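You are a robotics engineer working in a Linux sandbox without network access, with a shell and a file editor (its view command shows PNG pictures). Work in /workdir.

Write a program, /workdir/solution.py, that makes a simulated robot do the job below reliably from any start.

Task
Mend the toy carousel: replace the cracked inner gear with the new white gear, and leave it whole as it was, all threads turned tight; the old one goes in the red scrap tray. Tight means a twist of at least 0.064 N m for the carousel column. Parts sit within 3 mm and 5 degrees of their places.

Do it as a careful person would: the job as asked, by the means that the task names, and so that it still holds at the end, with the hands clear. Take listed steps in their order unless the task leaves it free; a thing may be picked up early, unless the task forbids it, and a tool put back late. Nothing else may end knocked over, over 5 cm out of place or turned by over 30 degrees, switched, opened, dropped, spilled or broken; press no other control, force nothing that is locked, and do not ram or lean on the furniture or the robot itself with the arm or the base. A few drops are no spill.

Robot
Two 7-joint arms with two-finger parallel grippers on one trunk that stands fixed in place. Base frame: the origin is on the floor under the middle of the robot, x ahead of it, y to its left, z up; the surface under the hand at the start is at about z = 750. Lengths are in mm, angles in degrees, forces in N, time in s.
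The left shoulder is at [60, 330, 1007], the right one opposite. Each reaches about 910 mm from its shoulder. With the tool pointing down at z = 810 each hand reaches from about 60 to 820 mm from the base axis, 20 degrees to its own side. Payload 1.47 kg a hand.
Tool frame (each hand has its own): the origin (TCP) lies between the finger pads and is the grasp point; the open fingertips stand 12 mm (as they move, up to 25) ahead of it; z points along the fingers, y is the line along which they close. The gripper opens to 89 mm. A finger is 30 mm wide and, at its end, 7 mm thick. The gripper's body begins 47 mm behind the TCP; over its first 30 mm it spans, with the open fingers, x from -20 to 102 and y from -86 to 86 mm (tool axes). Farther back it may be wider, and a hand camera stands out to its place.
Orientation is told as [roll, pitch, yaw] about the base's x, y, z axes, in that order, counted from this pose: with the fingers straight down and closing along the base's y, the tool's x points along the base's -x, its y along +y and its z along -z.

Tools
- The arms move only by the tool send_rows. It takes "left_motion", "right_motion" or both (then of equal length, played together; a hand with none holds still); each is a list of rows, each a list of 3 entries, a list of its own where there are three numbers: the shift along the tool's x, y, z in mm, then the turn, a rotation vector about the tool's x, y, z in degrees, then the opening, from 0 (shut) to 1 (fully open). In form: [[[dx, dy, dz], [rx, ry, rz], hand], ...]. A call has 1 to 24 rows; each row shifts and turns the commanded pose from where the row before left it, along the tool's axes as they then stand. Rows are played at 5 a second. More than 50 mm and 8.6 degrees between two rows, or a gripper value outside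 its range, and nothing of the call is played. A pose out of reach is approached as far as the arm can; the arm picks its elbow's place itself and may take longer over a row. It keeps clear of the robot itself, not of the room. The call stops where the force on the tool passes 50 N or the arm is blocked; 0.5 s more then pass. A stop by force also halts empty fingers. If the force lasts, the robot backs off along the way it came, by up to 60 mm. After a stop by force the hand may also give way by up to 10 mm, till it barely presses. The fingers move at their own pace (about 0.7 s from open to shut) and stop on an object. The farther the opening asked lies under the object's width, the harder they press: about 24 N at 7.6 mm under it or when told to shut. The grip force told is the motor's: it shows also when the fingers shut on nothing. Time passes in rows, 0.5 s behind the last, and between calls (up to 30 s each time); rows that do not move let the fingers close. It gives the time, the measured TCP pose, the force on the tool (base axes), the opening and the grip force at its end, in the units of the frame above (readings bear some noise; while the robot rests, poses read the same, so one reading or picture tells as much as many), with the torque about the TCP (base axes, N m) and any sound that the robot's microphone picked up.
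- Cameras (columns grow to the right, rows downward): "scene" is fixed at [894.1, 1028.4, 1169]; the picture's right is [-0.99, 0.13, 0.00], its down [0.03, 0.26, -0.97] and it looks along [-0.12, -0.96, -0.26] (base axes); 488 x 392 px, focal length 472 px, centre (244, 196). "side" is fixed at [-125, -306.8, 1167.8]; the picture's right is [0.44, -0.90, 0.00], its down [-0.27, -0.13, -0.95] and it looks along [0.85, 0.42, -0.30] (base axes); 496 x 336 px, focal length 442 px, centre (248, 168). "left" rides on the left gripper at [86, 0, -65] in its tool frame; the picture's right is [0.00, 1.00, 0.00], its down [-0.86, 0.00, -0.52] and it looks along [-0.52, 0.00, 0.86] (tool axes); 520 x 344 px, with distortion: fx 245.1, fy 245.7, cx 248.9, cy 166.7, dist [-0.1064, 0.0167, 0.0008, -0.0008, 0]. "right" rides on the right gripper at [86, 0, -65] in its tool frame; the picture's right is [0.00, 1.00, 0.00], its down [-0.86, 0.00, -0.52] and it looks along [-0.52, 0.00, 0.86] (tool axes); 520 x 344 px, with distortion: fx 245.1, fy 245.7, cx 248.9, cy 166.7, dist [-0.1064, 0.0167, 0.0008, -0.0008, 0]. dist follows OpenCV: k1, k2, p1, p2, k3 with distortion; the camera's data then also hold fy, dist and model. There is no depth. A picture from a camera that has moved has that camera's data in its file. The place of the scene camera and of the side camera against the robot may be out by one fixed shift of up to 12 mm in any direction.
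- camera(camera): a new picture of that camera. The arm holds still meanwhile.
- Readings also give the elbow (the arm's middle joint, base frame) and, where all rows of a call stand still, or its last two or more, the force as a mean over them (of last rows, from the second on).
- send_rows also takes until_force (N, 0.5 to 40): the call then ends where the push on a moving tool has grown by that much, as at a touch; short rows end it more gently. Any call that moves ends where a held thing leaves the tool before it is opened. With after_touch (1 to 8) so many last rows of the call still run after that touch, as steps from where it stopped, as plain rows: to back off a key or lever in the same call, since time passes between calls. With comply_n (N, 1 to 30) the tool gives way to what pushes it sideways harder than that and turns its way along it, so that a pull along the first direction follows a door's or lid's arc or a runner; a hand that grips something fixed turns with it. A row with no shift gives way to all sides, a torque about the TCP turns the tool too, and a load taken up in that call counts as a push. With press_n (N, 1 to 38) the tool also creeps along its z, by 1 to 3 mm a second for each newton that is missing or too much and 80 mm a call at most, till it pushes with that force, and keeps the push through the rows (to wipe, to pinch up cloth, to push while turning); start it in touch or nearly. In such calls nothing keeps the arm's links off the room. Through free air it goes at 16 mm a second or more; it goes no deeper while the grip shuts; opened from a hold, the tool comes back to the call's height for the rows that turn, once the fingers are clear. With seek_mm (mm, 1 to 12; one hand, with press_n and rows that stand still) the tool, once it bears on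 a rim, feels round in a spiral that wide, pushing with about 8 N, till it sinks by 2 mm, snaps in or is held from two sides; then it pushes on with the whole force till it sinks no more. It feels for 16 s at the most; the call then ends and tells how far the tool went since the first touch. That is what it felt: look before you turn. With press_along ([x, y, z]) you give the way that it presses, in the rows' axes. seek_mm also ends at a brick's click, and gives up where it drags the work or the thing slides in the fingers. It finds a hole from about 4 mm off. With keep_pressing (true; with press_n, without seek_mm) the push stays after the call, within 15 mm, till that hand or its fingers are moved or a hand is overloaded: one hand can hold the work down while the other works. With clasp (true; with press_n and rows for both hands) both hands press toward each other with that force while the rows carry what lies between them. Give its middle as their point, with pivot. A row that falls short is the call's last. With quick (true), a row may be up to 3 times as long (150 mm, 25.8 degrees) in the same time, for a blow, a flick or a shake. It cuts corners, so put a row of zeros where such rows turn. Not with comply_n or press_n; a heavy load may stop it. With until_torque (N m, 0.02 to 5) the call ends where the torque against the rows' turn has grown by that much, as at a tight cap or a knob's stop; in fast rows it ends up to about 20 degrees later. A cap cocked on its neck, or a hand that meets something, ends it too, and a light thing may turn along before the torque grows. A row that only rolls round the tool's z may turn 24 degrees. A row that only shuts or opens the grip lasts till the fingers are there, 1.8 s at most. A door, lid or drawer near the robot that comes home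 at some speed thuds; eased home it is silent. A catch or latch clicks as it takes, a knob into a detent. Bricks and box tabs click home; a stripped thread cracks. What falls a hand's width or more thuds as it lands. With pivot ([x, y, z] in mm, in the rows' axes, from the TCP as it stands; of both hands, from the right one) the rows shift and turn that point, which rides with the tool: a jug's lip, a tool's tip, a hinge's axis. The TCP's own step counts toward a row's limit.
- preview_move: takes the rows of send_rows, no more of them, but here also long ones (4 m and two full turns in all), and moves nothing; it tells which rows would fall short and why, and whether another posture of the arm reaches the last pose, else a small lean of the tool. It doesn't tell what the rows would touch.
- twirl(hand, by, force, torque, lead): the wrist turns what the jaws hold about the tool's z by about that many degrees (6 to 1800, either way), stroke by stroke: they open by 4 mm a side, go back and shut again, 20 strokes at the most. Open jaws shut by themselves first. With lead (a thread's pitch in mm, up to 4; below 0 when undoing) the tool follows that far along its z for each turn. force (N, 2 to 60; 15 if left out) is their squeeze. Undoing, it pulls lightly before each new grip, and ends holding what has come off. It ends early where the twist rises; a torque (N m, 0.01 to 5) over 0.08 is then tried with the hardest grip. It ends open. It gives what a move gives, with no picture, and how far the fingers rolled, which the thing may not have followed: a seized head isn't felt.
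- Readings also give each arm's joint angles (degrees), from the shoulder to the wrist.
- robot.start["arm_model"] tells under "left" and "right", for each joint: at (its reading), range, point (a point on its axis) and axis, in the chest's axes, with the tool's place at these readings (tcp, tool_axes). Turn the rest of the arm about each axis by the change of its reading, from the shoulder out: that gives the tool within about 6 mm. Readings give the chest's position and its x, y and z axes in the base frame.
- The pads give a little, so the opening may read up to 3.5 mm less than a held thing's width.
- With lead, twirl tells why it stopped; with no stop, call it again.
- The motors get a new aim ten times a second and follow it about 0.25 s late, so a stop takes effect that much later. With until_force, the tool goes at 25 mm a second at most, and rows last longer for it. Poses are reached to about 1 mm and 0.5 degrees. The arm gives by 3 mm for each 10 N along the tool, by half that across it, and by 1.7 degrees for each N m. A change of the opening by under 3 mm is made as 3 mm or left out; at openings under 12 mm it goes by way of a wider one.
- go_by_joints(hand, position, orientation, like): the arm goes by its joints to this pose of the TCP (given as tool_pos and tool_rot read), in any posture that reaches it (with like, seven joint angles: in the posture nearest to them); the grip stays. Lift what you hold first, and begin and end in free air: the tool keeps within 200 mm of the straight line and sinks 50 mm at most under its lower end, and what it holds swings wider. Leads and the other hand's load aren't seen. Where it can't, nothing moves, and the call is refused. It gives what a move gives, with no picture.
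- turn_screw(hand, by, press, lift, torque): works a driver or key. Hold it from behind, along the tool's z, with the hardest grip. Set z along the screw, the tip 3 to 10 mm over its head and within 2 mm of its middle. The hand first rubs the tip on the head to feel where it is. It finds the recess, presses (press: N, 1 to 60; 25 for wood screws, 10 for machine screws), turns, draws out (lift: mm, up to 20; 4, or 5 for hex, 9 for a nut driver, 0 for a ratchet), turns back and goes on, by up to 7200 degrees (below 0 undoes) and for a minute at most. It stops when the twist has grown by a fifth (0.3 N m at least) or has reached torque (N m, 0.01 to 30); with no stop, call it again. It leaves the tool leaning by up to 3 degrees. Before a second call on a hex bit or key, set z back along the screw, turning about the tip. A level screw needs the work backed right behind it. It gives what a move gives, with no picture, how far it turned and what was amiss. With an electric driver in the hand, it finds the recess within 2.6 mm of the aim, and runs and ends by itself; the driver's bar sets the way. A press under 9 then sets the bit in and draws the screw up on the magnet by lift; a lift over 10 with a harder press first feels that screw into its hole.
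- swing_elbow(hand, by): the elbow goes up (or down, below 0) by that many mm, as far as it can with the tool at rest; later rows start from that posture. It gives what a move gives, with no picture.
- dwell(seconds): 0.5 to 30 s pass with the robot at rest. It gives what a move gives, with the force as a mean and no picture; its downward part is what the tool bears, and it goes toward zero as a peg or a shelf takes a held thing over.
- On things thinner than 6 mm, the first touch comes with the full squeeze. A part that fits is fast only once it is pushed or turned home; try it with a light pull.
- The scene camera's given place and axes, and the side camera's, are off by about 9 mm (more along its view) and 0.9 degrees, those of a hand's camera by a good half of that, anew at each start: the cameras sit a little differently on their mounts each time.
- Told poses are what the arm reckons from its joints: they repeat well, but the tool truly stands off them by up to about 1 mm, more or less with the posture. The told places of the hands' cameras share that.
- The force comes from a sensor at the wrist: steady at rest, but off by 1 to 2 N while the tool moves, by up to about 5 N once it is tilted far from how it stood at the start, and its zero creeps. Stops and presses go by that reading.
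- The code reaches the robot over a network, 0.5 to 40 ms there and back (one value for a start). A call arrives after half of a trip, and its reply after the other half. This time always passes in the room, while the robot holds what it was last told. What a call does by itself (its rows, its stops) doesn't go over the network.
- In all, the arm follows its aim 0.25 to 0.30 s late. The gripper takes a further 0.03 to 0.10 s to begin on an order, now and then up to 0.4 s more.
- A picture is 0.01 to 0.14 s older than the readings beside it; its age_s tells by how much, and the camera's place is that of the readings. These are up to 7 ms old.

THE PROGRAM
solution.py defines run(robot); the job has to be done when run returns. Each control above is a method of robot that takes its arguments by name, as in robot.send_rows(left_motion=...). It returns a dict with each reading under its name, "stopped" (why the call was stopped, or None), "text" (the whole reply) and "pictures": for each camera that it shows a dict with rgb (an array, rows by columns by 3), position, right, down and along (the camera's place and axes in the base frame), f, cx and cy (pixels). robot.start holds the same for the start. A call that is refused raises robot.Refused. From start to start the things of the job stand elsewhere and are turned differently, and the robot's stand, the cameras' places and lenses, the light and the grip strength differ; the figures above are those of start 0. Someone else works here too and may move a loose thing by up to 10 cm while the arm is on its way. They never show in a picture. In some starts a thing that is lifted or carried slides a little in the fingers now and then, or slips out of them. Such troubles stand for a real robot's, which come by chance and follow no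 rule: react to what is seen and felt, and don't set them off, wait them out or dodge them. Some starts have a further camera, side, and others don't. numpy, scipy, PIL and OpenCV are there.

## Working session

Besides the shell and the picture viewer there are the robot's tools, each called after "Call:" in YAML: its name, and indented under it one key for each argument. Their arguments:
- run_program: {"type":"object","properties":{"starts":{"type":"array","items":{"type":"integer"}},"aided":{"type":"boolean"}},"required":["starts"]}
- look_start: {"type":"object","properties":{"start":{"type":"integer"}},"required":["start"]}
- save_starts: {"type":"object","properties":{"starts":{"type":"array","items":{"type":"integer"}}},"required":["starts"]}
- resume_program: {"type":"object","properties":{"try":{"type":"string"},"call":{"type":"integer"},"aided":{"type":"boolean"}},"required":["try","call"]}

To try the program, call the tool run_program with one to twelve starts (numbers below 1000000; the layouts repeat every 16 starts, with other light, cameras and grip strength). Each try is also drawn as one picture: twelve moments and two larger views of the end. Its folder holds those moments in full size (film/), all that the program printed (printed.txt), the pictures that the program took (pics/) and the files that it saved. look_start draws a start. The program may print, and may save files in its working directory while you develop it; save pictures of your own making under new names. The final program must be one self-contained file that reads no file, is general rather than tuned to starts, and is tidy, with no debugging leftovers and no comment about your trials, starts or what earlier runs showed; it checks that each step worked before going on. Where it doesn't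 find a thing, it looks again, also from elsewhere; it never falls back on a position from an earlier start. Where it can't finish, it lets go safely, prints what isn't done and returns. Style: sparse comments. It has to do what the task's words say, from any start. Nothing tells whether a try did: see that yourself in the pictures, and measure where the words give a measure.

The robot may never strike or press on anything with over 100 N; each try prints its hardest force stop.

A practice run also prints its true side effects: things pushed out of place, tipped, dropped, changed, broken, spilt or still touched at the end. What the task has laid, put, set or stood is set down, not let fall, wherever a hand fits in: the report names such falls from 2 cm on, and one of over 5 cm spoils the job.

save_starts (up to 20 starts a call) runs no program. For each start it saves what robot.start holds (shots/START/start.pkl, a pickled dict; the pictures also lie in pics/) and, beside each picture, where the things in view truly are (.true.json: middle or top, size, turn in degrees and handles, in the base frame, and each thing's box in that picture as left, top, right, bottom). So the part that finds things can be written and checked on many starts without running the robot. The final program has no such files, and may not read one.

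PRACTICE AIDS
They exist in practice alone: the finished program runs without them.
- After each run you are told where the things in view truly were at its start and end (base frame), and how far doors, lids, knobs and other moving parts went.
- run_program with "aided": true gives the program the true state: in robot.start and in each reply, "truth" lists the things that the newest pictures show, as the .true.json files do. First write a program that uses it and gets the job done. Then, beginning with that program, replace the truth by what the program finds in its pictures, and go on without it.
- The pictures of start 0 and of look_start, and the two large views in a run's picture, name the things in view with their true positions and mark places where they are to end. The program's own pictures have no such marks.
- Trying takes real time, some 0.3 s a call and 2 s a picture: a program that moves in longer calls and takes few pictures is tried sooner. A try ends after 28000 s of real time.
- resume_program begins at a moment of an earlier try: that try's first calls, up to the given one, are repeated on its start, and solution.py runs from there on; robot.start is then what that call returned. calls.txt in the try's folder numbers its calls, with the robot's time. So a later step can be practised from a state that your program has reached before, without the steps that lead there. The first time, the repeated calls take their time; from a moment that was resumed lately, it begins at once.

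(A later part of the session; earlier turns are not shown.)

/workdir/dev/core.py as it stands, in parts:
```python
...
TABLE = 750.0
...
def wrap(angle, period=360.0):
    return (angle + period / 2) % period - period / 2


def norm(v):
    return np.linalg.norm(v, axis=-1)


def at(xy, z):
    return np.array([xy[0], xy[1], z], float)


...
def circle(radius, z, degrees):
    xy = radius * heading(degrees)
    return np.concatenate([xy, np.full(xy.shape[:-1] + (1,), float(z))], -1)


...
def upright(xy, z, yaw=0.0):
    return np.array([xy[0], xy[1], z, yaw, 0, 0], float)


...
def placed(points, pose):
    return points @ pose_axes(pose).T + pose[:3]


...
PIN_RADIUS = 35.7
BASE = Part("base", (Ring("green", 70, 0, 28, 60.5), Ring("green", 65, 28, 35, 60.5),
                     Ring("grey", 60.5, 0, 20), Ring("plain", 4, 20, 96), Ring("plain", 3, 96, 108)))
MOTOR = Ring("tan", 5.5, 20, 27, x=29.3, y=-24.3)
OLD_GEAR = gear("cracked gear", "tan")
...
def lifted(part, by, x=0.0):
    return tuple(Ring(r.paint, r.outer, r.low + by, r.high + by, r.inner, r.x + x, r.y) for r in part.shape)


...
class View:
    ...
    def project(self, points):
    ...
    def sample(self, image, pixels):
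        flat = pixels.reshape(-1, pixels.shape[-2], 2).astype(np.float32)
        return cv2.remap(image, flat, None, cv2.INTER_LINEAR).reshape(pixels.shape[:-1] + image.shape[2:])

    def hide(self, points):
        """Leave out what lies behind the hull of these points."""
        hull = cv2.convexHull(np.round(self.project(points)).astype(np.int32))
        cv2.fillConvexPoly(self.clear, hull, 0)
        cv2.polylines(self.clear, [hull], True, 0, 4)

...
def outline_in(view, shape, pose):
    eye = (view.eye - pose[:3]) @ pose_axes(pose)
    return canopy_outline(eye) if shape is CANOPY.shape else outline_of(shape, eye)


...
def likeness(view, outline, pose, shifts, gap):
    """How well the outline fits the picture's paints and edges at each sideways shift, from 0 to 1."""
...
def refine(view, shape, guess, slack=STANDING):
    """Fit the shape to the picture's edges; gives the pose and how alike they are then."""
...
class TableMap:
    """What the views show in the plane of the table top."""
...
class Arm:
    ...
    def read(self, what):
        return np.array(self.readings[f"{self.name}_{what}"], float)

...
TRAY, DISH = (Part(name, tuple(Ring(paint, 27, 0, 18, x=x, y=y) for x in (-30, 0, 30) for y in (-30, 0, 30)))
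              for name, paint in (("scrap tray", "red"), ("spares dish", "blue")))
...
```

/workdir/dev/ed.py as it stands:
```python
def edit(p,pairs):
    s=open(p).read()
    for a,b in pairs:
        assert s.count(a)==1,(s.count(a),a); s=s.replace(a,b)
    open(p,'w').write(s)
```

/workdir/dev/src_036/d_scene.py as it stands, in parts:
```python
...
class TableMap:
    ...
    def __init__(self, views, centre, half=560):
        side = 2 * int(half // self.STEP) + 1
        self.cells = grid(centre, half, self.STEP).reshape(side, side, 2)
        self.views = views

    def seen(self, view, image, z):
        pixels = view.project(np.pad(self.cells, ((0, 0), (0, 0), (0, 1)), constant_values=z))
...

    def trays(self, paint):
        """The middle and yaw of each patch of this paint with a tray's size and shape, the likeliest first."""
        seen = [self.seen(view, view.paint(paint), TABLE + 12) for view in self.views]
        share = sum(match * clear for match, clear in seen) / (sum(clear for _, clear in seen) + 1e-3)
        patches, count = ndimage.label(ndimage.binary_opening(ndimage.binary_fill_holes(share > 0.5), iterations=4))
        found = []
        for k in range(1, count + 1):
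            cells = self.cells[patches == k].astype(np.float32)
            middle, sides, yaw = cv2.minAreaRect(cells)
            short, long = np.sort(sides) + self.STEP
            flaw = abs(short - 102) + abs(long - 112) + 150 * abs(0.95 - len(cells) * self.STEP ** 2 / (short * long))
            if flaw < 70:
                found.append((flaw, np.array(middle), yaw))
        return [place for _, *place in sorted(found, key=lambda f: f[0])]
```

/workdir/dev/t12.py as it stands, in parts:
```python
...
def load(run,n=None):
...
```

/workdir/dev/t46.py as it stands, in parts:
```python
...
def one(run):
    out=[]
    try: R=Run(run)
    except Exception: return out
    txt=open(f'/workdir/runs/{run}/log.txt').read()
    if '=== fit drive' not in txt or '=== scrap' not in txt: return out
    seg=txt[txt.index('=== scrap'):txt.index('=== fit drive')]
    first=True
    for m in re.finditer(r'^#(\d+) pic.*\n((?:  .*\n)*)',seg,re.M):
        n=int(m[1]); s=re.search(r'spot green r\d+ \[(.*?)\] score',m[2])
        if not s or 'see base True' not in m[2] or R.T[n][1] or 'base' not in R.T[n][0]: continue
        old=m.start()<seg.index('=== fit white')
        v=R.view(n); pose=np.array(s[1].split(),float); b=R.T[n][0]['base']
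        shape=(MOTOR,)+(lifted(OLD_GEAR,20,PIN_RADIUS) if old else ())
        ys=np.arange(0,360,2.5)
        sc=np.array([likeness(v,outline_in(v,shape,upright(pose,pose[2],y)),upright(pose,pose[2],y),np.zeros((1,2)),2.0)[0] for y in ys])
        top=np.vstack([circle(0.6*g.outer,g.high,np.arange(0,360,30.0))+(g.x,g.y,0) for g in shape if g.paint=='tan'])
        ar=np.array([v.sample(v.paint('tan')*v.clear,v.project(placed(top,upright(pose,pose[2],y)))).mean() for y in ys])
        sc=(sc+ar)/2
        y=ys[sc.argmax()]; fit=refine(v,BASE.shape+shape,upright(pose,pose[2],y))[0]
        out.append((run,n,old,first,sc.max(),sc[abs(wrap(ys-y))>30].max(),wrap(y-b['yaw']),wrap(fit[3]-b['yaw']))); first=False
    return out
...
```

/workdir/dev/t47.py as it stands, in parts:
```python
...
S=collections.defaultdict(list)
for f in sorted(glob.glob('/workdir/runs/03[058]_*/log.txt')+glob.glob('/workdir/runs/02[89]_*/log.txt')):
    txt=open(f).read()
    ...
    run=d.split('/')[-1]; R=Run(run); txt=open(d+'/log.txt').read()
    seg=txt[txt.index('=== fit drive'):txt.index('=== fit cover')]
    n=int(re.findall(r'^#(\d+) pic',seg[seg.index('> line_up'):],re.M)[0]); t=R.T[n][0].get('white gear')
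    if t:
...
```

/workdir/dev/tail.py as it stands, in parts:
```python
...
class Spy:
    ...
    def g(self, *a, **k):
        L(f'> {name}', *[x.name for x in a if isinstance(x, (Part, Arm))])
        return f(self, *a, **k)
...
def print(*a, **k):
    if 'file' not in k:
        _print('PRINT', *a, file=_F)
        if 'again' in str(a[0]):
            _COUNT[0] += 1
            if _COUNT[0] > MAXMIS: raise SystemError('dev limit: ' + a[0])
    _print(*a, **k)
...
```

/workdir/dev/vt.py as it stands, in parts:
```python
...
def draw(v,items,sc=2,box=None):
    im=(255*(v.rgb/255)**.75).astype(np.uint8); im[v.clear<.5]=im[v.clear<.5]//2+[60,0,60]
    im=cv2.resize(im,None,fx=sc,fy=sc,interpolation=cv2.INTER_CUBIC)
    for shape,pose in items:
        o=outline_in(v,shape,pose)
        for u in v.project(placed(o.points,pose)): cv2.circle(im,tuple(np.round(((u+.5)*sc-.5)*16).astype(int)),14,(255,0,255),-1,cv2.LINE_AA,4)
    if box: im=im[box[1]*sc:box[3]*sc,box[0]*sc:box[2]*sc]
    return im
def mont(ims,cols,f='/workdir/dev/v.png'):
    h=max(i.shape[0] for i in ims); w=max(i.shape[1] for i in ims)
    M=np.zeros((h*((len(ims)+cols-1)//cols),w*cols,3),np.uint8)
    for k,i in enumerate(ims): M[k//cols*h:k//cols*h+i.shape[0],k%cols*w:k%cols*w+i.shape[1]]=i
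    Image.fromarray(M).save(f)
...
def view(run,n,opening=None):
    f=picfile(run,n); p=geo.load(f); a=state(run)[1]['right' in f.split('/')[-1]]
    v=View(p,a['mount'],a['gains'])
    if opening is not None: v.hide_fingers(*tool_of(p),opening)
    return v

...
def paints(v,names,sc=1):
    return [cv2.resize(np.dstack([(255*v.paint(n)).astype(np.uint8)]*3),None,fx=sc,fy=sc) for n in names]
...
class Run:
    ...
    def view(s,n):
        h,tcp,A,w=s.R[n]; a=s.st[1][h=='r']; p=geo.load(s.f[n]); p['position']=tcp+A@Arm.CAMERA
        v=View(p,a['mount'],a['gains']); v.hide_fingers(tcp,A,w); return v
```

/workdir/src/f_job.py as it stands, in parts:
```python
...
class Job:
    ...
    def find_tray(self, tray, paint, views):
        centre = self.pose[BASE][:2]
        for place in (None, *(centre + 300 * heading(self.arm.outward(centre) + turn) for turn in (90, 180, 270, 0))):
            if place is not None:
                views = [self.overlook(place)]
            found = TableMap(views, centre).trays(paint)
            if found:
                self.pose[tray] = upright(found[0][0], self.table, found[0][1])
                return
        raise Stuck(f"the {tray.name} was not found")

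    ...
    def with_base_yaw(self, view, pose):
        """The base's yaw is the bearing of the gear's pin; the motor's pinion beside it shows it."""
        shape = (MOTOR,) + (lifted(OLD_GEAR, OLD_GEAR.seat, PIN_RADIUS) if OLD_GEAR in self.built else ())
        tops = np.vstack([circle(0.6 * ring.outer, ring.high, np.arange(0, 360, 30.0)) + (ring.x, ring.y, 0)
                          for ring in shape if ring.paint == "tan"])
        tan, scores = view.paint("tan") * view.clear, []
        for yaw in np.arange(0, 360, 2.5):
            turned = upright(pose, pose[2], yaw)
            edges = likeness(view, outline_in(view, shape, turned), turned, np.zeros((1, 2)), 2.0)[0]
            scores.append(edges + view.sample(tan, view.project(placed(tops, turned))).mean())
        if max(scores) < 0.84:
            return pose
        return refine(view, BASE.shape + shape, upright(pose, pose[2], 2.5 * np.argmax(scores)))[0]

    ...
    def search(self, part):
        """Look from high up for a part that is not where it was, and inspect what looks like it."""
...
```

Call:
run_program:
  starts: [106,107,108,109,110,111,112,113]
  aided: true

```text
start 106: the program ran to its end; ended at 748 s after 567 calls; force stops 0; side effects: none; picture: runs/040_start106/film.png
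truly, at the start (base frame, mm): carousel base middle [674.0, -14.0, 804.0], turned -121.0 degrees; white gear middle [862.0, 73.0, 766.0], turned -125.0 degrees; carousel cover middle [674.0, -14.0, 799.0], turned -121.0 degrees; horse platform middle [674.0, -14.0, 855.0], turned -121.0 degrees; striped canopy middle [674.0, -14.0, 941.0], turned -121.0 degrees; carousel column middle [674.0, -14.0, 888.0], turned -121.0 degrees; scrap tray top [595.0, -237.0, 754.0], turned -145.0 degrees; red scrap tray middle [595.0, -237.0, 759.0], turned -145.0 degrees
truly, at the end (base frame, mm): carousel base middle [675.0, -11.0, 804.0], turned -123.0 degrees; white gear middle [656.0, -41.0, 782.0], turned -96.0 degrees; carousel cover middle [676.0, -11.0, 799.0], turned -117.0 degrees; horse platform middle [676.0, -11.0, 855.0], turned -122.0 degrees; striped canopy middle [675.0, -11.0, 941.0], turned -121.0 degrees; carousel column middle [675.0, -11.0, 889.0], turned 62.0 degrees; cracked inner gear middle [594.0, -237.0, 766.0], turned -171.0 degrees; scrap tray top [595.0, -237.0, 754.0], turned -145.0 degrees
truly, parts that move: drive stick turns from 0 (shut) to 25 (open) degrees: -0 at the start, -0 to -0 on the way, -0 at the end; rear wheels turns from 0 (shut) to 360 (open) degrees: 0 at the start, 0 to 0 on the way, 0 at the end; front wheels turns from 0 (shut) to 360 (open) degrees: 0 at the start, 0 to 0 on the way, 0 at the end; pink box lid turns from 0 (shut) to 115 (open) degrees: -0 at the start, -0 to -0 on the way, -0 at the end

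start 107: the program ran to its end; ended at 672 s after 533 calls; force stops 0; side effects: none; picture: runs/040_start107/film.png
truly, at the start (base frame, mm): carousel base middle [574.0, 15.0, 804.0], turned 179.0 degrees; white gear middle [833.0, 119.0, 766.0], turned -132.0 degrees; carousel cover middle [574.0, 15.0, 799.0], turned 179.0 degrees; horse platform middle [574.0, 15.0, 855.0], turned 179.0 degrees; striped canopy middle [574.0, 15.0, 941.0], turned 179.0 degrees; carousel column middle [574.0, 15.0, 888.0], turned 179.0 degrees; scrap tray top [473.0, -240.0, 754.0], turned -131.0 degrees; red scrap tray middle [473.0, -240.0, 759.0], turned -131.0 degrees
truly, at the end (base frame, mm): carousel base middle [575.0, 16.0, 804.0], turned -179.0 degrees; white gear middle [539.0, 15.0, 782.0], turned -113.0 degrees; carousel cover middle [576.0, 16.0, 799.0], turned -180.0 degrees; horse platform middle [576.0, 16.0, 855.0], turned 180.0 degrees; striped canopy middle [576.0, 16.0, 941.0], turned 179.0 degrees; carousel column middle [575.0, 16.0, 889.0], turned 7.0 degrees; cracked inner gear middle [473.0, -239.0, 766.0], turned 125.0 degrees; scrap tray top [473.0, -240.0, 754.0], turned -131.0 degrees
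truly, parts that move: front wheels turns from 0 (shut) to 360 (open) degrees: 0 at the start, 0 to 0 on the way, 0 at the end; rear wheels turns from 0 (shut) to 360 (open) degrees: 0 at the start, 0 to 0 on the way, 0 at the end; drive stick turns from 0 (shut) to 25 (open) degrees: -0 at the start, -0 to -0 on the way, -0 at the end

start 108: the program ran to its end; ended at 573 s after 480 calls; force stops 0; side effects: none; picture: runs/040_start108/film.png
truly, at the start (base frame, mm): carousel base middle [302.0, 600.0, 804.0], turned -87.0 degrees; white gear middle [380.0, 822.0, 766.0], turned -70.0 degrees; carousel cover middle [302.0, 600.0, 799.0], turned -87.0 degrees; horse platform middle [302.0, 600.0, 855.0], turned -87.0 degrees; striped canopy middle [302.0, 600.0, 941.0], turned -87.0 degrees; carousel column middle [302.0, 600.0, 888.0], turned -87.0 degrees; scrap tray top [420.0, 342.0, 754.0], turned -110.0 degrees; red scrap tray middle [420.0, 342.0, 759.0], turned -110.0 degrees
truly, at the end (base frame, mm): carousel base middle [303.0, 601.0, 804.0], turned -87.0 degrees; white gear middle [305.0, 565.0, 782.0], turned 12.0 degrees; carousel cover middle [304.0, 601.0, 799.0], turned -86.0 degrees; horse platform middle [303.0, 602.0, 855.0], turned -87.0 degrees; striped canopy middle [303.0, 601.0, 941.0], turned -87.0 degrees; carousel column middle [303.0, 601.0, 889.0], turned 82.0 degrees; cracked inner gear middle [420.0, 342.0, 766.0], turned 177.0 degrees; scrap tray top [420.0, 342.0, 754.0], turned -110.0 degrees; red scrap tray middle [420.0, 342.0, 759.0], turned -110.0 degrees
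truly, parts that move: drive stick turns from 0 (shut) to 25 (open) degrees: -0 at the start, -0 to -0 on the way, -0 at the end; front wheels turns from 0 (shut) to 360 (open) degrees: 0 at the start, 0 to 0 on the way, 0 at the end; rear wheels turns from 0 (shut) to 360 (open) degrees: 0 at the start, 0 to 0 on the way, 0 at the end

start 109: the program ran to its end; ended at 569 s after 469 calls; force stops 0; side effects: none; picture: runs/040_start109/film.png
truly, at the start (base frame, mm): carousel base middle [417.0, 387.0, 804.0], turned -143.0 degrees; white gear middle [477.0, 621.0, 766.0], turned -115.0 degrees; carousel cover middle [417.0, 387.0, 799.0], turned -143.0 degrees; horse platform middle [417.0, 387.0, 855.0], turned -143.0 degrees; striped canopy middle [417.0, 387.0, 941.0], turned -143.0 degrees; carousel column middle [417.0, 387.0, 888.0], turned -143.0 degrees; scrap tray top [534.0, 119.0, 754.0], turned -92.0 degrees; blue spares dish middle [477.0, 621.0, 759.0], turned -115.0 degrees
truly, at the end (base frame, mm): carousel base middle [417.0, 388.0, 804.0], turned -142.0 degrees; white gear middle [388.0, 366.0, 782.0], turned -71.0 degrees; carousel cover middle [416.0, 388.0, 799.0], turned -142.0 degrees; horse platform middle [417.0, 388.0, 855.0], turned -143.0 degrees; striped canopy middle [417.0, 388.0, 941.0], turned -142.0 degrees; carousel column middle [417.0, 388.0, 889.0], turned 65.0 degrees; cracked inner gear middle [534.0, 120.0, 766.0], turned 156.0 degrees; scrap tray top [534.0, 119.0, 754.0], turned -92.0 degrees; blue spares dish middle [477.0, 621.0, 759.0], turned -115.0 degrees
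truly, parts that move: front wheels turns from 0 (shut) to 360 (open) degrees: 0 at the start, 0 to 0 on the way, 0 at the end; rear wheels turns from 0 (shut) to 360 (open) degrees: 0 at the start, 0 to 0 on the way, 0 at the end; drive stick turns from 0 (shut) to 25 (open) degrees: -0 at the start, -0 to -0 on the way, -0 at the end

start 110: the program ran to its end; ended at 643 s after 530 calls; force stops 0; side effects: none; picture: runs/040_start110/film.png
truly, at the start (base frame, mm): carousel base middle [628.0, 159.0, 804.0], turned -170.0 degrees; white gear middle [863.0, 266.0, 766.0], turned -157.0 degrees; carousel cover middle [628.0, 159.0, 799.0], turned -170.0 degrees; horse platform middle [628.0, 159.0, 855.0], turned -170.0 degrees; striped canopy middle [628.0, 159.0, 941.0], turned -170.0 degrees; carousel column middle [628.0, 159.0, 888.0], turned -170.0 degrees; scrap tray top [559.0, -46.0, 754.0], turned -107.0 degrees; red scrap tray middle [559.0, -46.0, 759.0], turned -107.0 degrees
truly, at the end (base frame, mm): carousel base middle [627.0, 160.0, 804.0], turned -170.0 degrees; white gear middle [592.0, 153.0, 782.0], turned -122.0 degrees; carousel cover middle [627.0, 159.0, 799.0], turned -170.0 degrees; horse platform middle [627.0, 159.0, 855.0], turned -170.0 degrees; striped canopy middle [627.0, 160.0, 941.0], turned -167.0 degrees; carousel column middle [627.0, 160.0, 889.0], turned 18.0 degrees; cracked inner gear middle [557.0, -44.0, 766.0], turned 143.0 degrees; scrap tray top [559.0, -46.0, 754.0], turned -107.0 degrees
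truly, parts that move: drive stick turns from 0 (shut) to 25 (open) degrees: -0 at the start, -0 to -0 on the way, -0 at the end; front wheels turns from 0 (shut) to 360 (open) degrees: 0 at the start, 0 to 0 on the way, 0 at the end; rear wheels turns from 0 (shut) to 360 (open) degrees: 0 at the start, 0 to 0 on the way, 0 at the end

start 111: the program ran to its end; ended at 652 s after 534 calls; force stops 0; side effects: none; picture: runs/040_start111/film.png
truly, at the start (base frame, mm): carousel base middle [468.0, 378.0, 804.0], turned -113.0 degrees; white gear middle [463.0, 651.0, 766.0], turned -92.0 degrees; carousel cover middle [468.0, 378.0, 799.0], turned -113.0 degrees; horse platform middle [468.0, 378.0, 855.0], turned -113.0 degrees; striped canopy middle [468.0, 378.0, 941.0], turned -113.0 degrees; carousel column middle [468.0, 378.0, 888.0], turned -113.0 degrees; scrap tray top [478.0, 125.0, 754.0], turned -87.0 degrees; blue spares dish middle [463.0, 651.0, 759.0], turned -92.0 degrees; red scrap tray middle [478.0, 125.0, 759.0], turned -87.0 degrees; artificial plant middle [683.0, 484.0, 781.0], turned -129.0 degrees; plush flower middle [692.0, 351.0, 768.0]
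truly, at the end (base frame, mm): carousel base middle [469.0, 381.0, 804.0], turned -117.0 degrees; white gear middle [453.0, 348.0, 782.0], turned -64.0 degrees; carousel cover middle [468.0, 380.0, 799.0], turned -118.0 degrees; horse platform middle [469.0, 381.0, 855.0], turned -119.0 degrees; striped canopy middle [469.0, 381.0, 941.0], turned -113.0 degrees; carousel column middle [469.0, 381.0, 888.0], turned 63.0 degrees; cracked inner gear middle [475.0, 124.0, 766.0], turned 134.0 degrees; scrap tray top [478.0, 125.0, 754.0], turned -87.0 degrees; blue spares dish middle [463.0, 651.0, 759.0], turned -92.0 degrees
truly, parts that move: drive stick turns from 0 (shut) to 25 (open) degrees: -0 at the start, -0 to -0 on the way, -0 at the end; rear wheels turns from 0 (shut) to 360 (open) degrees: 0 at the start, 0 to 0 on the way, 0 at the end; front wheels turns from 0 (shut) to 360 (open) degrees: 0 at the start, 0 to 0 on the way, 0 at the end; pink box lid turns from 0 (shut) to 115 (open) degrees: -0 at the start, -0 to -0 on the way, -0 at the end
the cracked gear is no longer between the fingers; trying again
the cracked gear is no longer between the fingers; trying again

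start 112: the program ran to its end; ended at 366 s after 297 calls; force stops 0; side effects: none; picture: runs/040_start112/film.png
truly, at the start (base frame, mm): carousel base middle [592.0, 5.0, 804.0], turned -122.0 degrees; white gear middle [806.0, 197.0, 766.0], turned -134.0 degrees; carousel cover middle [592.0, 5.0, 799.0], turned -122.0 degrees; horse platform middle [592.0, 5.0, 855.0], turned -122.0 degrees; striped canopy middle [592.0, 5.0, 941.0], turned -122.0 degrees; carousel column middle [592.0, 5.0, 888.0], turned -122.0 degrees; scrap tray top [498.0, -185.0, 754.0], turned -160.0 degrees; red scrap tray middle [498.0, -185.0, 759.0], turned -160.0 degrees
truly, at the end (base frame, mm): carousel base middle [591.0, 6.0, 804.0], turned -121.0 degrees; white gear middle [806.0, 197.0, 766.0], turned -134.0 degrees; blue drive wheel middle [416.0, -11.0, 777.0], turned -179.0 degrees; carousel cover middle [336.0, -123.0, 771.0], turned -129.0 degrees; horse platform middle [656.0, 213.0, 781.0], turned 169.0 degrees; striped canopy middle [800.0, 357.0, 782.0], turned -88.0 degrees; carousel column middle [720.0, 85.0, 792.0], turned -20.0 degrees; cracked inner gear middle [498.0, -186.0, 766.0], turned -57.0 degrees; scrap tray top [498.0, -185.0, 754.0], turned -160.0 degrees
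truly, parts that move: drive stick turns from 0 (shut) to 25 (open) degrees: -0 at the start, -0 to -0 on the way, -0 at the end; rear wheels turns from 0 (shut) to 360 (open) degrees: 0 at the start, 0 to 0 on the way, 0 at the end; front wheels turns from 0 (shut) to 360 (open) degrees: 0 at the start, 0 to 0 on the way, 0 at the end
Stopped: the white gear is out of reach.
Not done: fit the white gear; fit the drive wheel; fit the cover; fit the platform; fit the column; fit the canopy

start 113: the program ran to its end; ended at 569 s after 481 calls; force stops 0; side effects: none; picture: runs/040_start113/film.png
truly, at the start (base frame, mm): carousel base middle [479.0, 370.0, 804.0], turned -72.0 degrees; white gear middle [476.0, 582.0, 766.0], turned -85.0 degrees; carousel cover middle [479.0, 370.0, 799.0], turned -72.0 degrees; horse platform middle [479.0, 370.0, 855.0], turned -72.0 degrees; striped canopy middle [479.0, 370.0, 941.0], turned -72.0 degrees; carousel column middle [479.0, 370.0, 888.0], turned -72.0 degrees; scrap tray top [532.0, 147.0, 754.0], turned -79.0 degrees; blue spares dish middle [476.0, 582.0, 759.0], turned -85.0 degrees; red scrap tray middle [532.0, 147.0, 759.0], turned -79.0 degrees; artificial plant middle [683.0, 484.0, 781.0], turned -129.0 degrees
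truly, at the end (base frame, mm): carousel base middle [478.0, 371.0, 804.0], turned -72.0 degrees; carousel cover middle [477.0, 372.0, 799.0], turned -71.0 degrees; horse platform middle [478.0, 371.0, 855.0], turned -72.0 degrees; striped canopy middle [479.0, 372.0, 941.0], turned -73.0 degrees; carousel column middle [478.0, 371.0, 889.0], turned 132.0 degrees; cracked inner gear middle [532.0, 147.0, 766.0], turned -22.0 degrees; scrap tray top [532.0, 147.0, 754.0], turned -79.0 degrees; blue spares dish middle [476.0, 582.0, 759.0], turned -85.0 degrees
truly, parts that move: drive stick turns from 0 (shut) to 25 (open) degrees: -0 at the start, -0 to -0 on the way, -0 at the end; light button slides from 0 (shut) to 3 (open) mm: -0 at the start, -0 to -0 on the way, -0 at the end; rear wheels turns from 0 (shut) to 360 (open) degrees: 0 at the start, 0 to 0 on the way, 0 at the end; front wheels turns from 0 (shut) to 360 (open) degrees: 0 at the start, 0 to 0 on the way, 0 at the end
```

```bash
cd /workdir; awk '/=== fit white/{f=1} f' runs/040_start112/log.txt | cut -c1-170 | grep -v "l1  p\|pic " | head -40; echo ======; awk '/=== scrap/{f=1} /=== fit white/{f=0} f' runs/040_start111/log.txt | cut -c1-150 | grep "see \|PRINT\|spot\|STOP\|search" | head -36
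```

```text
=== fit white gear at call 290
> fetch white gear
> stow left
#291 t358 l5  p[483.5 -168.5 1040.3] r[-0.2 0.1 130.3] F[-0.2 -0.3 0.1] T[0.060 -0.030 0.000] w32.3 f0.1  
#292 t362 l17  p[319.3 479.8 1120.9] r[-0.1 -0.2 -150.0] F[0.1 -0.1 0.0] T[0.040 0.000 0.000] w89.0 f0.0  
> grasp white gear
> hover white gear
> give_up
> back_off
#293 t363 r1  p[319.9 -479.5 1119.9] r[-0.2 0.0 150.0] F[0.1 -1.1 -0.7] T[0.160 0.010 0.000] w89.0 f0.0  
#294 t364 r1  p[319.6 -479.6 1144.8] r[-0.2 0.1 150.1] F[0.2 -0.9 -0.2] T[0.110 0.050 0.010] w89.0 f0.0  
#295 t365 r1  p[319.9 -479.4 1169.2] r[-0.1 0.0 150.0] F[-0.3 -1.1 -0.5] T[0.140 -0.010 0.000] w89.0 f0.0  
> stow right
#296 t366 r1  p[319.7 -479.4 1169.7] r[0.0 0.0 150.0] F[0.2 -0.8 -0.4] T[0.120 0.030 -0.010] w89.0 f0.0  
#297 t366 r2  p[319.1 -479.5 1120.3] r[0.0 0.0 150.0] F[-0.1 -0.8 -0.6] T[0.110 -0.020 0.010] w89.0 f0.0  
PRINT Stopped: the white gear is out of reach.
PRINT Not done: fit the white gear; fit the drive wheel; fit the cover; fit the platform; fit the column; fit the canopy
======
     spot green r24 [468.4 377.8 748.8 -22.8 0.0 0.0] score 0.55 0.1s
   see base True [468.3 377.7 748.8 247.4] moved 0.4 ERR [0.3 -0.3] true [468.0, 378.0, 804.0] yaw -113.0 tilt 0
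     spot green r24 [468.6 377.5 749.3 247.4 0.0 0.0] score 0.63 0.1s
   see base True [468.5 377.4 749.3 260.1] moved 0.3 ERR [0.5 -0.6] true [468.0, 378.0, 804.0] yaw -113.0 tilt 0
     spot tan r2 [460.1 343.1 770.2 -22.8 0.0 0.0] score -0.00 0.1s
   see cracked gear True [462.4 342.3 770.3 -22.8] moved 8.1 ERR [8.4 -1.7] true [454.0, 344.0, 782.0] yaw -113.0 tilt 0
     spot green r24 [468.6 377.4 749.3 260.1 0.0 0.0] score 0.63 0.1s
   see base True [468.6 377.4 749.3 260.1] moved 0.1 ERR [0.6 -0.6] true [468.0, 378.0, 804.0] yaw -113.0 tilt 0
     spot tan r2 [463.0 344.0 770.3 -22.8 0.0 0.0] score 0.04 0.1s
   see cracked gear True [462.5 342.3 770.3 -22.8] moved 0.1 ERR [8.5 -1.7] true [454.0, 344.0, 782.0] yaw -113.0 tilt 0
     spot green r8 [468.5 377.8 749.3 260.1 0.0 0.0] score 0.64 0.2s
   see base True [468.6 377.8 749.3 248.8] moved 0.4 ERR [0.6 -0.2] true [468.0, 378.0, 804.0] yaw -113.0 tilt 0
     spot tan r2 [455.4 345.0 770.1 -22.8 0.0 0.0] score 0.35 0.1s
   see cracked gear True [455.4 345.0 770.1 -22.8] moved 7.6 ERR [1.4 1.0] true [454.0, 344.0, 782.0] yaw -113.0 tilt 0
PRINT the cracked gear is no longer between the fingers; trying again
     spot green r24 [468.4 377.9 748.6 248.8 0.0 0.0] score 0.50 0.2s
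   see base True [468.3 377.9 748.5 248.1] moved 0.3 ERR [0.3 -0.1] true [468.0, 378.0, 804.0] yaw -113.0 tilt 0
     spot green r24 [468.7 377.5 749.1 248.1 0.0 0.0] score 0.61 0.1s
   see base True [468.7 377.4 749.1 260.0] moved 0.6 ERR [0.7 -0.6] true [468.0, 378.0, 804.0] yaw -113.0 tilt 0
     spot tan r2 [461.9 344.3 770.2 -22.8 0.0 0.0] score -0.01 0.1s
   see cracked gear True [462.5 342.3 770.1 -22.8] moved 7.9 ERR [8.5 -1.7] true [454.0, 344.0, 782.0] yaw -113.0 tilt 0
     spot green r8 [468.6 377.8 749.4 260.0 0.0 0.0] score 0.61 0.1s
   see base True [468.6 377.7 749.5 248.2] moved 0.2 ERR [0.6 -0.3] true [468.0, 378.0, 804.0] yaw -113.0 tilt 0
     spot tan r2 [455.2 344.4 769.9 -22.8 0.0 0.0] score 0.33 0.1s
   see cracked gear True [455.2 344.4 769.9 -22.8] moved 7.6 ERR [1.2 0.4] true [454.0, 344.0, 782.0] yaw -113.0 tilt 0
PRINT the cracked gear is no longer between the fingers; trying again
     spot green r24 [468.1 377.9 748.8 248.2 0.0 0.0] score 0.50 0.1s
   see base True [468.0 377.8 748.7 248.2] moved 0.6 ERR [0.0 -0.2] true [468.0, 378.0, 804.0] yaw -113.0 tilt 0
     spot green r24 [468.5 377.5 749.2 248.2 0.0 0.0] score 0.64 0.1s
   see base True [468.5 377.6 749.2 258.8] moved 0.5 ERR [0.5 -0.4] true [468.0, 378.0, 804.0] yaw -113.0 tilt 0
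     spot tan r2 [461.5 344.2 769.9 -22.8 0.0 0.0] score 0.04 0.1s
   see cracked gear True [461.5 342.6 769.9 -22.8] moved 7.1 ERR [7.5 -1.4] true [454.0, 344.0, 782.0] yaw -113.0 tilt 0
     spot green r8 [468.5 377.7 749.6 258.8 0.0 0.0] score 0.57 0.2s
   see base True [468.5 377.7 749.5 249.1] moved 0.2 ERR [0.5 -0.3] true [468.0, 378.0, 804.0] yaw -113.0 tilt 0
     spot tan r2 [456.0 344.6 769.9 -22.8 0.0 0.0] score 0.35 0.1s
   see cracked gear True [456.0 344.6 769.9 -22.8] moved 5.9 ERR [2.0 0.6] true [454.0, 344.0, 782.0] yaw -113.0 tilt 0
```

```bash
cd /workdir/dev; cat > t48.py <<'E'
from t12 import *
run='040_start112'; j=load(run); print({p.name:np.round(v[:4]) for p,v in j.pose.items() if p in (TRAY,DISH,BASE)})
R=Run(run); ns=list(R.f)[:9]; print(ns)
ims=[]
for n in ns[1:4]:
    v=R.view(n); ims.append(draw(v,[],1))
for n in ns[1:4]:
    v=R.view(n); ims.append(paints(v,['blue'])[0])
mont(ims,3)
E
python t48.py; head -45 ../runs/040_start112/log.txt | grep "^>\|spot" | cut -c1-120
```

```text
{'base': array([592.,   5., 750.,  28.]), 'scrap tray': array([ 498., -186.,  750.,   18.]), 'spares dish': array([ 948., -477.,  750.,   45.])}
[11, 17, 20, 23, 26, 31, 34, 38, 44]
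> find_carousel
> stow left
> stow right
> stow left
     spot plain r24 [595.2 7.3 897.7 28.0 0.3 -0.1] score 0.99 0.1s
> calibrate left
> stow right
     spot plain r120 [588.9 4.4 902.3 28.5 0.2 -0.0] score 0.98 0.2s
     spot plain r24 [587.2 6.2 904.2 28.5 0.1 -0.2] score 0.97 0.1s
     spot plain r24 [590.7 3.4 902.1 28.5 0.4 -0.0] score 0.93 0.1s
     spot plain r24 [592.1 10.9 904.5 28.2 -0.5 -0.3] score 0.97 0.1s
```

View /workdir/dev/v.png

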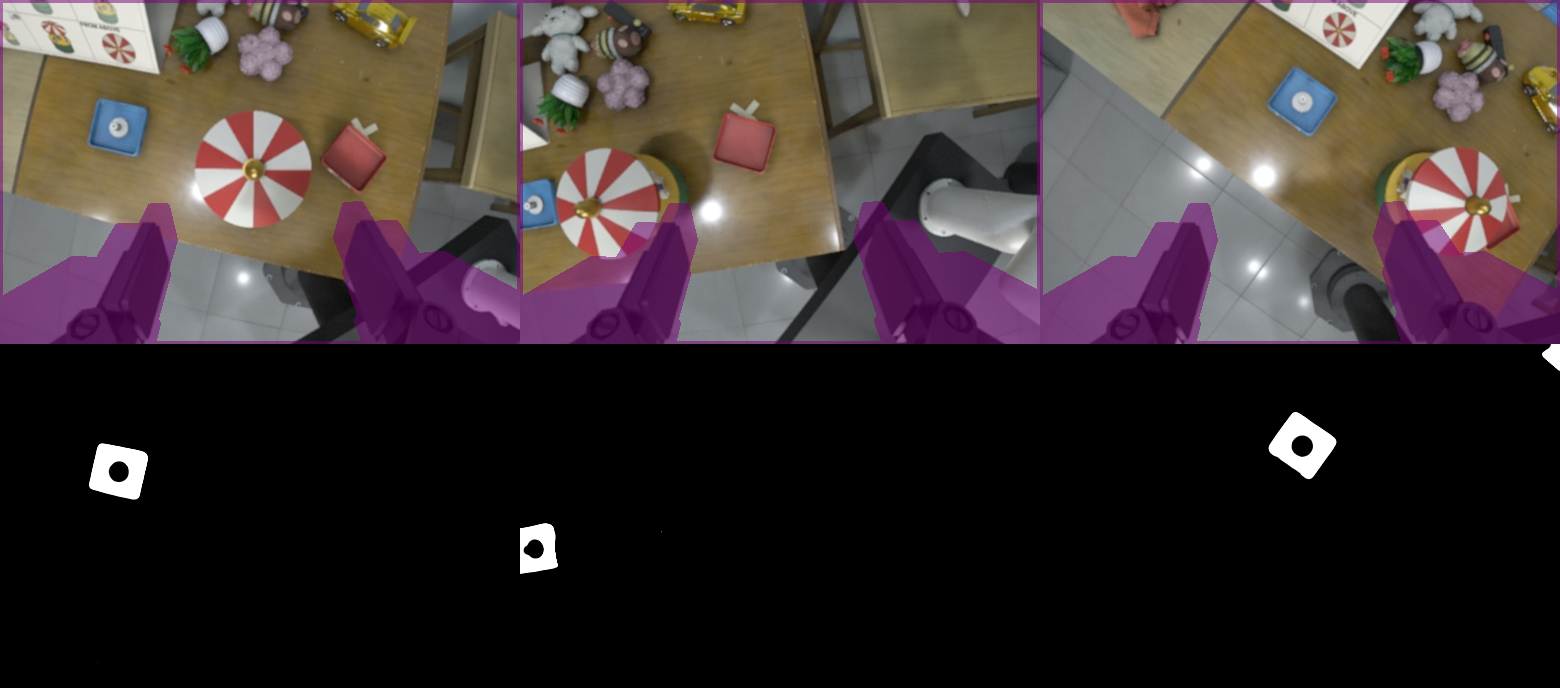

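```bash
cd /workdir/dev; cat > t49.py <<'E'
from t12 import *
from multiprocessing import Pool
def cands(m, paint, centre):
    seen = [m.seen(view, view.paint(paint), TABLE + 12) for view in m.views]
    share = sum(match * clear for match, clear in seen) / (sum(clear for _, clear in seen) + 1e-3)
    unseen=ndimage.binary_dilation(sum(clear for _, clear in seen)==0,iterations=2,border_value=1)
    patches, count = ndimage.label(ndimage.binary_opening(ndimage.binary_fill_holes(share > 0.5), iterations=4))
    out=[]
    for k in range(1, count + 1):
        cells = m.cells[patches == k].astype(np.float32)
        middle, sides, yaw = cv2.minAreaRect(cells)
        short, long = np.sort(sides) + m.STEP
        flaw = abs(short - 102) + abs(long - 112) + 150 * abs(0.95 - len(cells) * m.STEP ** 2 / (short * long))
        if flaw<110: out.append((flaw,np.array(middle),norm(middle-centre),(share[patches==k]<=.5).sum(),(unseen&(patches==k)).sum()))
    return out
def one(run):
    try: R=Run(run); j=load(run)
    except Exception: return []
    txt=open(f'/workdir/runs/{run}/log.txt').read()
    if '> calibrate' not in txt: return []
    ns=[int(n) for n in re.findall(r'^#(\d+) pic',txt[txt.index('> calibrate'):],re.M)][:7]
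    views=[R.view(n) for n in ns]; pose=j.pose[BASE]
    for view in views: view.hide(np.vstack([circle(r, j.table + z, np.arange(0, 360, 10.0)) for r, z in ((73, 0), (83, 75), (83, 172), (14, 225))]) + at(pose, 0))
    m=TableMap(views,pose[:2]); out=[]
    for name,paint in (('spares dish','blue'),('scrap tray','red')):
        t=next((R.T[n][0][name] for n in ns if name in R.T[n][0]),None)
        if t: out+=[(run,paint,bool(norm(c[1]-t['centre'][:2])<25))+c for c in cands(m,paint,pose[:2])]
    return out
runs=[d.split('/')[-1] for d in sorted(glob.glob('/workdir/runs/03[04589]_*')+glob.glob('/workdir/runs/02[89]_*')+glob.glob('/workdir/runs/040_*'))]
with Pool(2) as p: res=sum(p.map(one,runs),[])
for paint in ('blue','red'):
    A=np.array([(r[3],)+r[5:] for r in res if r[1]==paint and r[2]]); print(paint,'true n',len(A),'of',len(runs),'flaw,dist,hole,edge'); print(np.percentile(A,[0,50,90,100],axis=0))
    F=sorted([r for r in res if r[1]==paint and not r[2]],key=lambda r:r[3]); print('false',len(F))
    for r in F[:12]: print('  ',r[0],round(r[3]),r[4].round(),round(r[5]),r[6],r[7])
E
python t49.py
```

```text
blue true n 74 of 76 flaw,dist,hole,edge
[[  6.2  190.58  85.     0.  ]
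 [ 16.5  242.44  90.     0.  ]
 [ 18.36 283.16  94.     0.  ]
 [ 20.65 289.    98.     0.  ]]
false 26
   034_start16 10 [ 952. -473.] 600 0 39
   040_start112 10 [ 948. -477.] 599 0 40
   028_start16 10 [ 953. -472.] 600 0 34
   030_start16 12 [ 952. -473.] 600 0 37
   035_start80 13 [ 952. -477.] 602 0 41
   039_start96 34 [ 957. -467.] 598 0 37
   028_start70 53 [ 973. -591.] 629 0 48
   029_start70 54 [ 973. -591.] 629 0 48
   038_start86 54 [ 974. -592.] 630 0 47
   039_start102 57 [ 972. -593.] 629 0 50
   035_start81 76 [1011.  670.] 611 0 69
   034_start31 77 [1004.  684.] 617 0 61
red true n 76 of 76 flaw,dist,hole,edge
[[  4.43 181.12   0.     0.  ]
 [ 11.21 248.13   0.     0.  ]
 [ 15.52 284.7    0.     0.  ]
 [ 18.16 295.47   0.    16.  ]]
false 10
   039_start99 103 [250. 481.] 567 19 0
   030_start18 104 [256. 505.] 564 20 0
   038_start89 104 [246. 440.] 560 20 0
   028_start18 104 [254. 509.] 569 20 5
   035_start82 104 [263. 502.] 557 20 16
   038_start88 104 [276. 449.] 562 15 0
   039_start105 105 [225. 450.] 582 22 0
   039_start104 105 [276. 446.] 559 19 0
   034_start25 106 [238. 439.] 566 21 0
   035_start73 109 [218. 450.] 587 20 0
```

```bash
cd /workdir; PYTHONPATH=dev python - <<'E'
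from ed import edit
edit('src/d_scene.py',[('''        self.views = views

''','''        self.views, self.centre = views, centre

'''),
('''    def trays(self, paint):
        """The middle and yaw of each patch of this paint with a tray's size and shape, the likeliest first."""
''','''    def trays(self, paint, loaded=False):
        """The middle and yaw of each near patch of this paint with a tray's size and shape, the likeliest first."""
'''),
('''            if flaw < 70:
''','''            empty = (share[patches == k] < 0.5).sum() < 40
            flaw += max(0, norm(middle - self.centre) - 350) / 5 + 30 * (loaded and empty)
            if flaw < 70:
''')])
edit('src/f_job.py',[('found = TableMap(views, centre).trays(paint)','found = TableMap(views, centre).trays(paint, loaded=tray is DISH)')])
E
python dev/mkdev.py -; cd dev; cat > t50.py <<'E'
from vt import *
from multiprocessing import Pool
ys=np.arange(0,360,2.5)
def one(run):
    out=[]
    try: R=Run(run)
    except Exception: return out
    txt=open(f'/workdir/runs/{run}/log.txt').read()
    if '=== fit white' not in txt or '=== scrap' not in txt: return out
    seg=txt[txt.index('=== scrap'):txt.find('=== fit drive')]
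    first=True
    for m in re.finditer(r'^#(\d+) pic.*\n((?:  .*\n)*)',seg,re.M):
        n=int(m[1]); s=re.search(r'spot green r\d+ \[(.*?)\] score',m[2])
        if not s or 'see base True' not in m[2] or R.T[n][1] or 'base' not in R.T[n][0]: continue
        old=m.start()<seg.index('=== fit white')
        v=R.view(n); pose=np.array(s[1].split(),float); b=R.T[n][0]['base']
        shape=(MOTOR,)+(lifted(OLD_GEAR,20,PIN_RADIUS) if old else ())
        e=np.array([likeness(v,outline_in(v,shape,upright(pose,pose[2],y)),upright(pose,pose[2],y),np.zeros((1,2)),2.0)[0] for y in ys])
        top=np.vstack([circle(0.6*g.outer,g.high,np.arange(0,360,30.0))+(g.x,g.y,0) for g in shape if g.paint=='tan'])
        tan=v.paint('tan')*v.clear
        a=np.array([v.sample(tan,v.project(placed(top,upright(pose,pose[2],y)))).mean() for y in ys])
        fits={}
        for k in {int((e+w*a).argmax()) for w in (1,.5,.3,.2)}: fits[k]=wrap(refine(v,BASE.shape+shape,upright(pose,pose[2],ys[k]))[0][3]-b['yaw'])
        out.append((run,n,old,first,e,a,b['yaw'],fits)); first=False
    return out
runs=[d.split('/')[-1] for d in sorted(glob.glob('/workdir/runs/03[0589]_*')+glob.glob('/workdir/runs/02[89]_*')+glob.glob('/workdir/runs/040_*'))]
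with Pool(2) as p: res=sum(p.map(one,runs),[])
pickle.dump(res,open('t50.pk','wb'))
for w in (1,.5,.3,.2):
    A=np.array([((r[4]+w*r[5]).max(),abs(r[7][int((r[4]+w*r[5]).argmax())]),r[3]) for r in res])
    bad=A[:,1]>4
    print(w,'n',len(A),'first min',np.sort(A[A[:,2]>0,0])[:3],'bad scores top',np.sort(A[bad,0])[::-1][:6],'their err',A[bad][np.argsort(-A[bad,0])][:6,1])
for r in res:
    if r[0]=='040_start111' and r[1]<240: k=abs(wrap(ys-r[6]-5))<16; print(r[1],r[4][k],r[5][k],sep='\n')
E
python t50.py
```

```text
1 n 272 first min [1.15 1.19 1.2 ] bad scores top [0.91 0.9  0.9  0.88 0.73 0.71] their err [14.98 13.13 11.89  9.4   5.32 21.04]
0.5 n 272 first min [0.71 0.72 0.73] bad scores top [0.53 0.42 0.4  0.36 0.35 0.27] their err [ 5.32 21.04 21.6  20.58 21.29 57.76]
0.3 n 272 first min [0.52 0.54 0.56] bad scores top [0.44 0.3  0.25 0.2  0.13] their err [ 5.32 21.6  47.72 57.76 40.34]
0.2 n 272 first min [0.43 0.45 0.46] bad scores top [0.4  0.26 0.24 0.22 0.18 0.11] their err [ 5.32 44.06 47.72 45.06 44.69 40.34]
226
[-0.08 -0.03  0.16  0.61  0.61  0.35  0.11  0.01 -0.04  0.1   0.07  0.04  0.08]
[0.75 0.85 0.96 1.   1.   1.   0.98 0.97 0.97 0.98 1.   0.97 0.9 ]
231
[-0.07  0.01  0.04  0.33  0.48  0.39  0.07  0.    0.02  0.01  0.02 -0.   -0.07]
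[0.32 0.31 0.4  0.44 0.38 0.46 0.55 0.65 0.79 0.85 0.88 0.78 0.65]
236
[-0.06 -0.    0.11  0.33  0.34  0.25  0.1  -0.    0.01  0.07  0.07 -0.06 -0.13]
[0.52 0.48 0.46 0.43 0.31 0.36 0.39 0.46 0.56 0.62 0.65 0.62 0.59]
```

```bash
cd /workdir; PYTHONPATH=dev python - <<'E'
from ed import edit
edit('src/f_job.py',[('scores.append(edges + view.sample(tan, view.project(placed(tops, turned))).mean())','scores.append(edges + view.sample(tan, view.project(placed(tops, turned))).mean() / 2)'),
('if max(scores) < 0.84:','if max(scores) < 0.6:')])
E
python dev/mkdev.py -; cd dev; cat > t51.py <<'E'
import re,glob,collections,numpy as np
np.set_printoptions(precision=2,suppress=True,linewidth=170)
S=collections.defaultdict(list); E=collections.defaultdict(list); P=collections.defaultdict(list); NO=[]
for f in sorted(glob.glob('/workdir/runs/03[0589]_*/log.txt')+glob.glob('/workdir/runs/040_*/log.txt')):
    ctx='';step='';sc=None;run=f.split('/')[-2]
    for l in open(f):
        if l.startswith('==='): step=l.split()[1]
        if l.startswith('> '): ctx=l.split()[1]
        if 'pic' in l[:10]: sc=None
        m=re.match(r'     spot (\S+) .* score (\S+)',l)
        if m: sc=float(m[2])
        m=re.match(r'   see (.*?) (True|False) .*?(?:ERR \[(\S+) (\S+)\]|$)',l)
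        if m and m[3]:
            err=np.hypot(float(m[3]),float(m[4]))
            if m[2]=='True' and not('gear' in m[1] and ctx in('hover','slide_on') and sc<.6 and (step=='scrap' or ctx=='slide_on')):
                S[m[1],ctx].append(sc); E[m[1],ctx].append(err)
            elif m[2]=='False': NO.append((run,m[1],ctx,sc,round(err)))
for k in sorted(S):
    v=np.sort(S[k]); print(k,len(v),'low',v[:3],'med %.2f'%np.median(v),'err top',np.sort(E[k])[::-1][:3])
print(NO)
E
python t51.py
```

```text
('base', 'hover') 173 low [0.45 0.5  0.5 ] med 0.67 err top [2.51 2.01 1.9 ]
('base', 'inspect') 57 low [0.45 0.45 0.47] med 0.56 err top [1.9  1.57 1.53]
('base', 'line_up') 106 low [0.5  0.51 0.51] med 0.68 err top [2.16 1.84 1.77]
('base', 'slide_on') 51 low [0.52 0.54 0.54] med 0.69 err top [2.12 1.7  1.5 ]
('canopy', 'hover') 213 low [0.78 0.8  0.81] med 0.92 err top [2.66 2.6  2.33]
('canopy', 'inspect') 4 low [0.9  0.92 0.92] med 0.92 err top [0.51 0.51 0.5 ]
('canopy', 'set_down') 54 low [0.84 0.87 0.88] med 0.94 err top [2.82 2.1  1.84]
('canopy', 'slide_on') 52 low [0.85 0.86 0.87] med 0.93 err top [1.99 1.96 1.84]
('column', 'hover') 212 low [0.39 0.42 0.44] med 0.65 err top [2.1  2.06 2.  ]
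('column', 'regrip') 798 low [0.35 0.36 0.37] med 0.63 err top [2.37 2.33 2.28]
('column', 'set_down') 54 low [0.43 0.45 0.52] med 0.66 err top [2.38 1.98 1.89]
('column', 'snug') 52 low [0.5  0.5  0.52] med 0.67 err top [2.3  2.02 1.97]
('cover', 'hover') 224 low [0.47 0.51 0.53] med 0.67 err top [2.4  2.   1.94]
('cover', 'inspect') 1 low [0.8] med 0.80 err top [0.32]
('cover', 'set_down') 53 low [0.64 0.64 0.65] med 0.75 err top [2.2  2.1  1.72]
('cover', 'slide_on') 52 low [0.6 0.6 0.6] med 0.68 err top [1.99 1.7  1.62]
('cracked gear', 'hover') 14 low [0.61 0.62 0.62] med 0.68 err top [2.59 1.84 1.21]
('cracked gear', 'visit_tray') 53 low [0.86 0.86 0.9 ] med 0.97 err top [2.43 2.19 2.11]
('drive wheel', 'hover') 205 low [0.42 0.48 0.49] med 0.70 err top [2.72 2.33 2.28]
('drive wheel', 'inspect') 12 low [0.59 0.68 0.74] med 0.90 err top [2.44 2.   1.96]
('drive wheel', 'set_down') 53 low [0.75 0.82 0.83] med 0.93 err top [2.53 2.3  2.1 ]
('drive wheel', 'slide_on') 52 low [0.59 0.6  0.6 ] med 0.66 err top [1.84 1.66 1.58]
('platform', 'hover') 218 low [0.53 0.54 0.55] med 0.73 err top [2.16 2.12 2.  ]
('platform', 'inspect') 1 low [0.56] med 0.56 err top [1.02]
('platform', 'line_up') 52 low [0.63 0.64 0.65] med 0.81 err top [1.92 1.8  1.77]
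('platform', 'set_down') 54 low [0.61 0.64 0.65] med 0.79 err top [2.43 1.94 1.91]
('platform', 'slide_on') 52 low [0.47 0.51 0.57] med 0.69 err top [1.92 1.7  1.58]
('white gear', 'hover') 169 low [0.1  0.16 0.29] med 0.81 err top [3.11 3.04 3.03]
('white gear', 'inspect') 4 low [0.66 0.79 0.95] med 0.87 err top [1.71 1.7  1.24]
('white gear', 'set_down') 30 low [0.65 0.66 0.67] med 0.83 err top [2.02 1.7  1.68]
('white gear', 'slide_on') 1 low [0.63] med 0.63 err top [1.]
[('035_start74', 'white gear', 'hover', 0.1, 62), ('035_start81', 'canopy', 'hover', 0.04, 73), ('038_start92', 'drive wheel', 'hover', 0.0, 78), ('038_start92', 'drive wheel', 'hover', 0.0, 78), ('039_start97', 'drive wheel', 'hover', 0.05, 75), ('040_start106', 'drive wheel', 'hover', 0.0, 71), ('040_start107', 'drive wheel', 'hover', 0.0, 72)]
```

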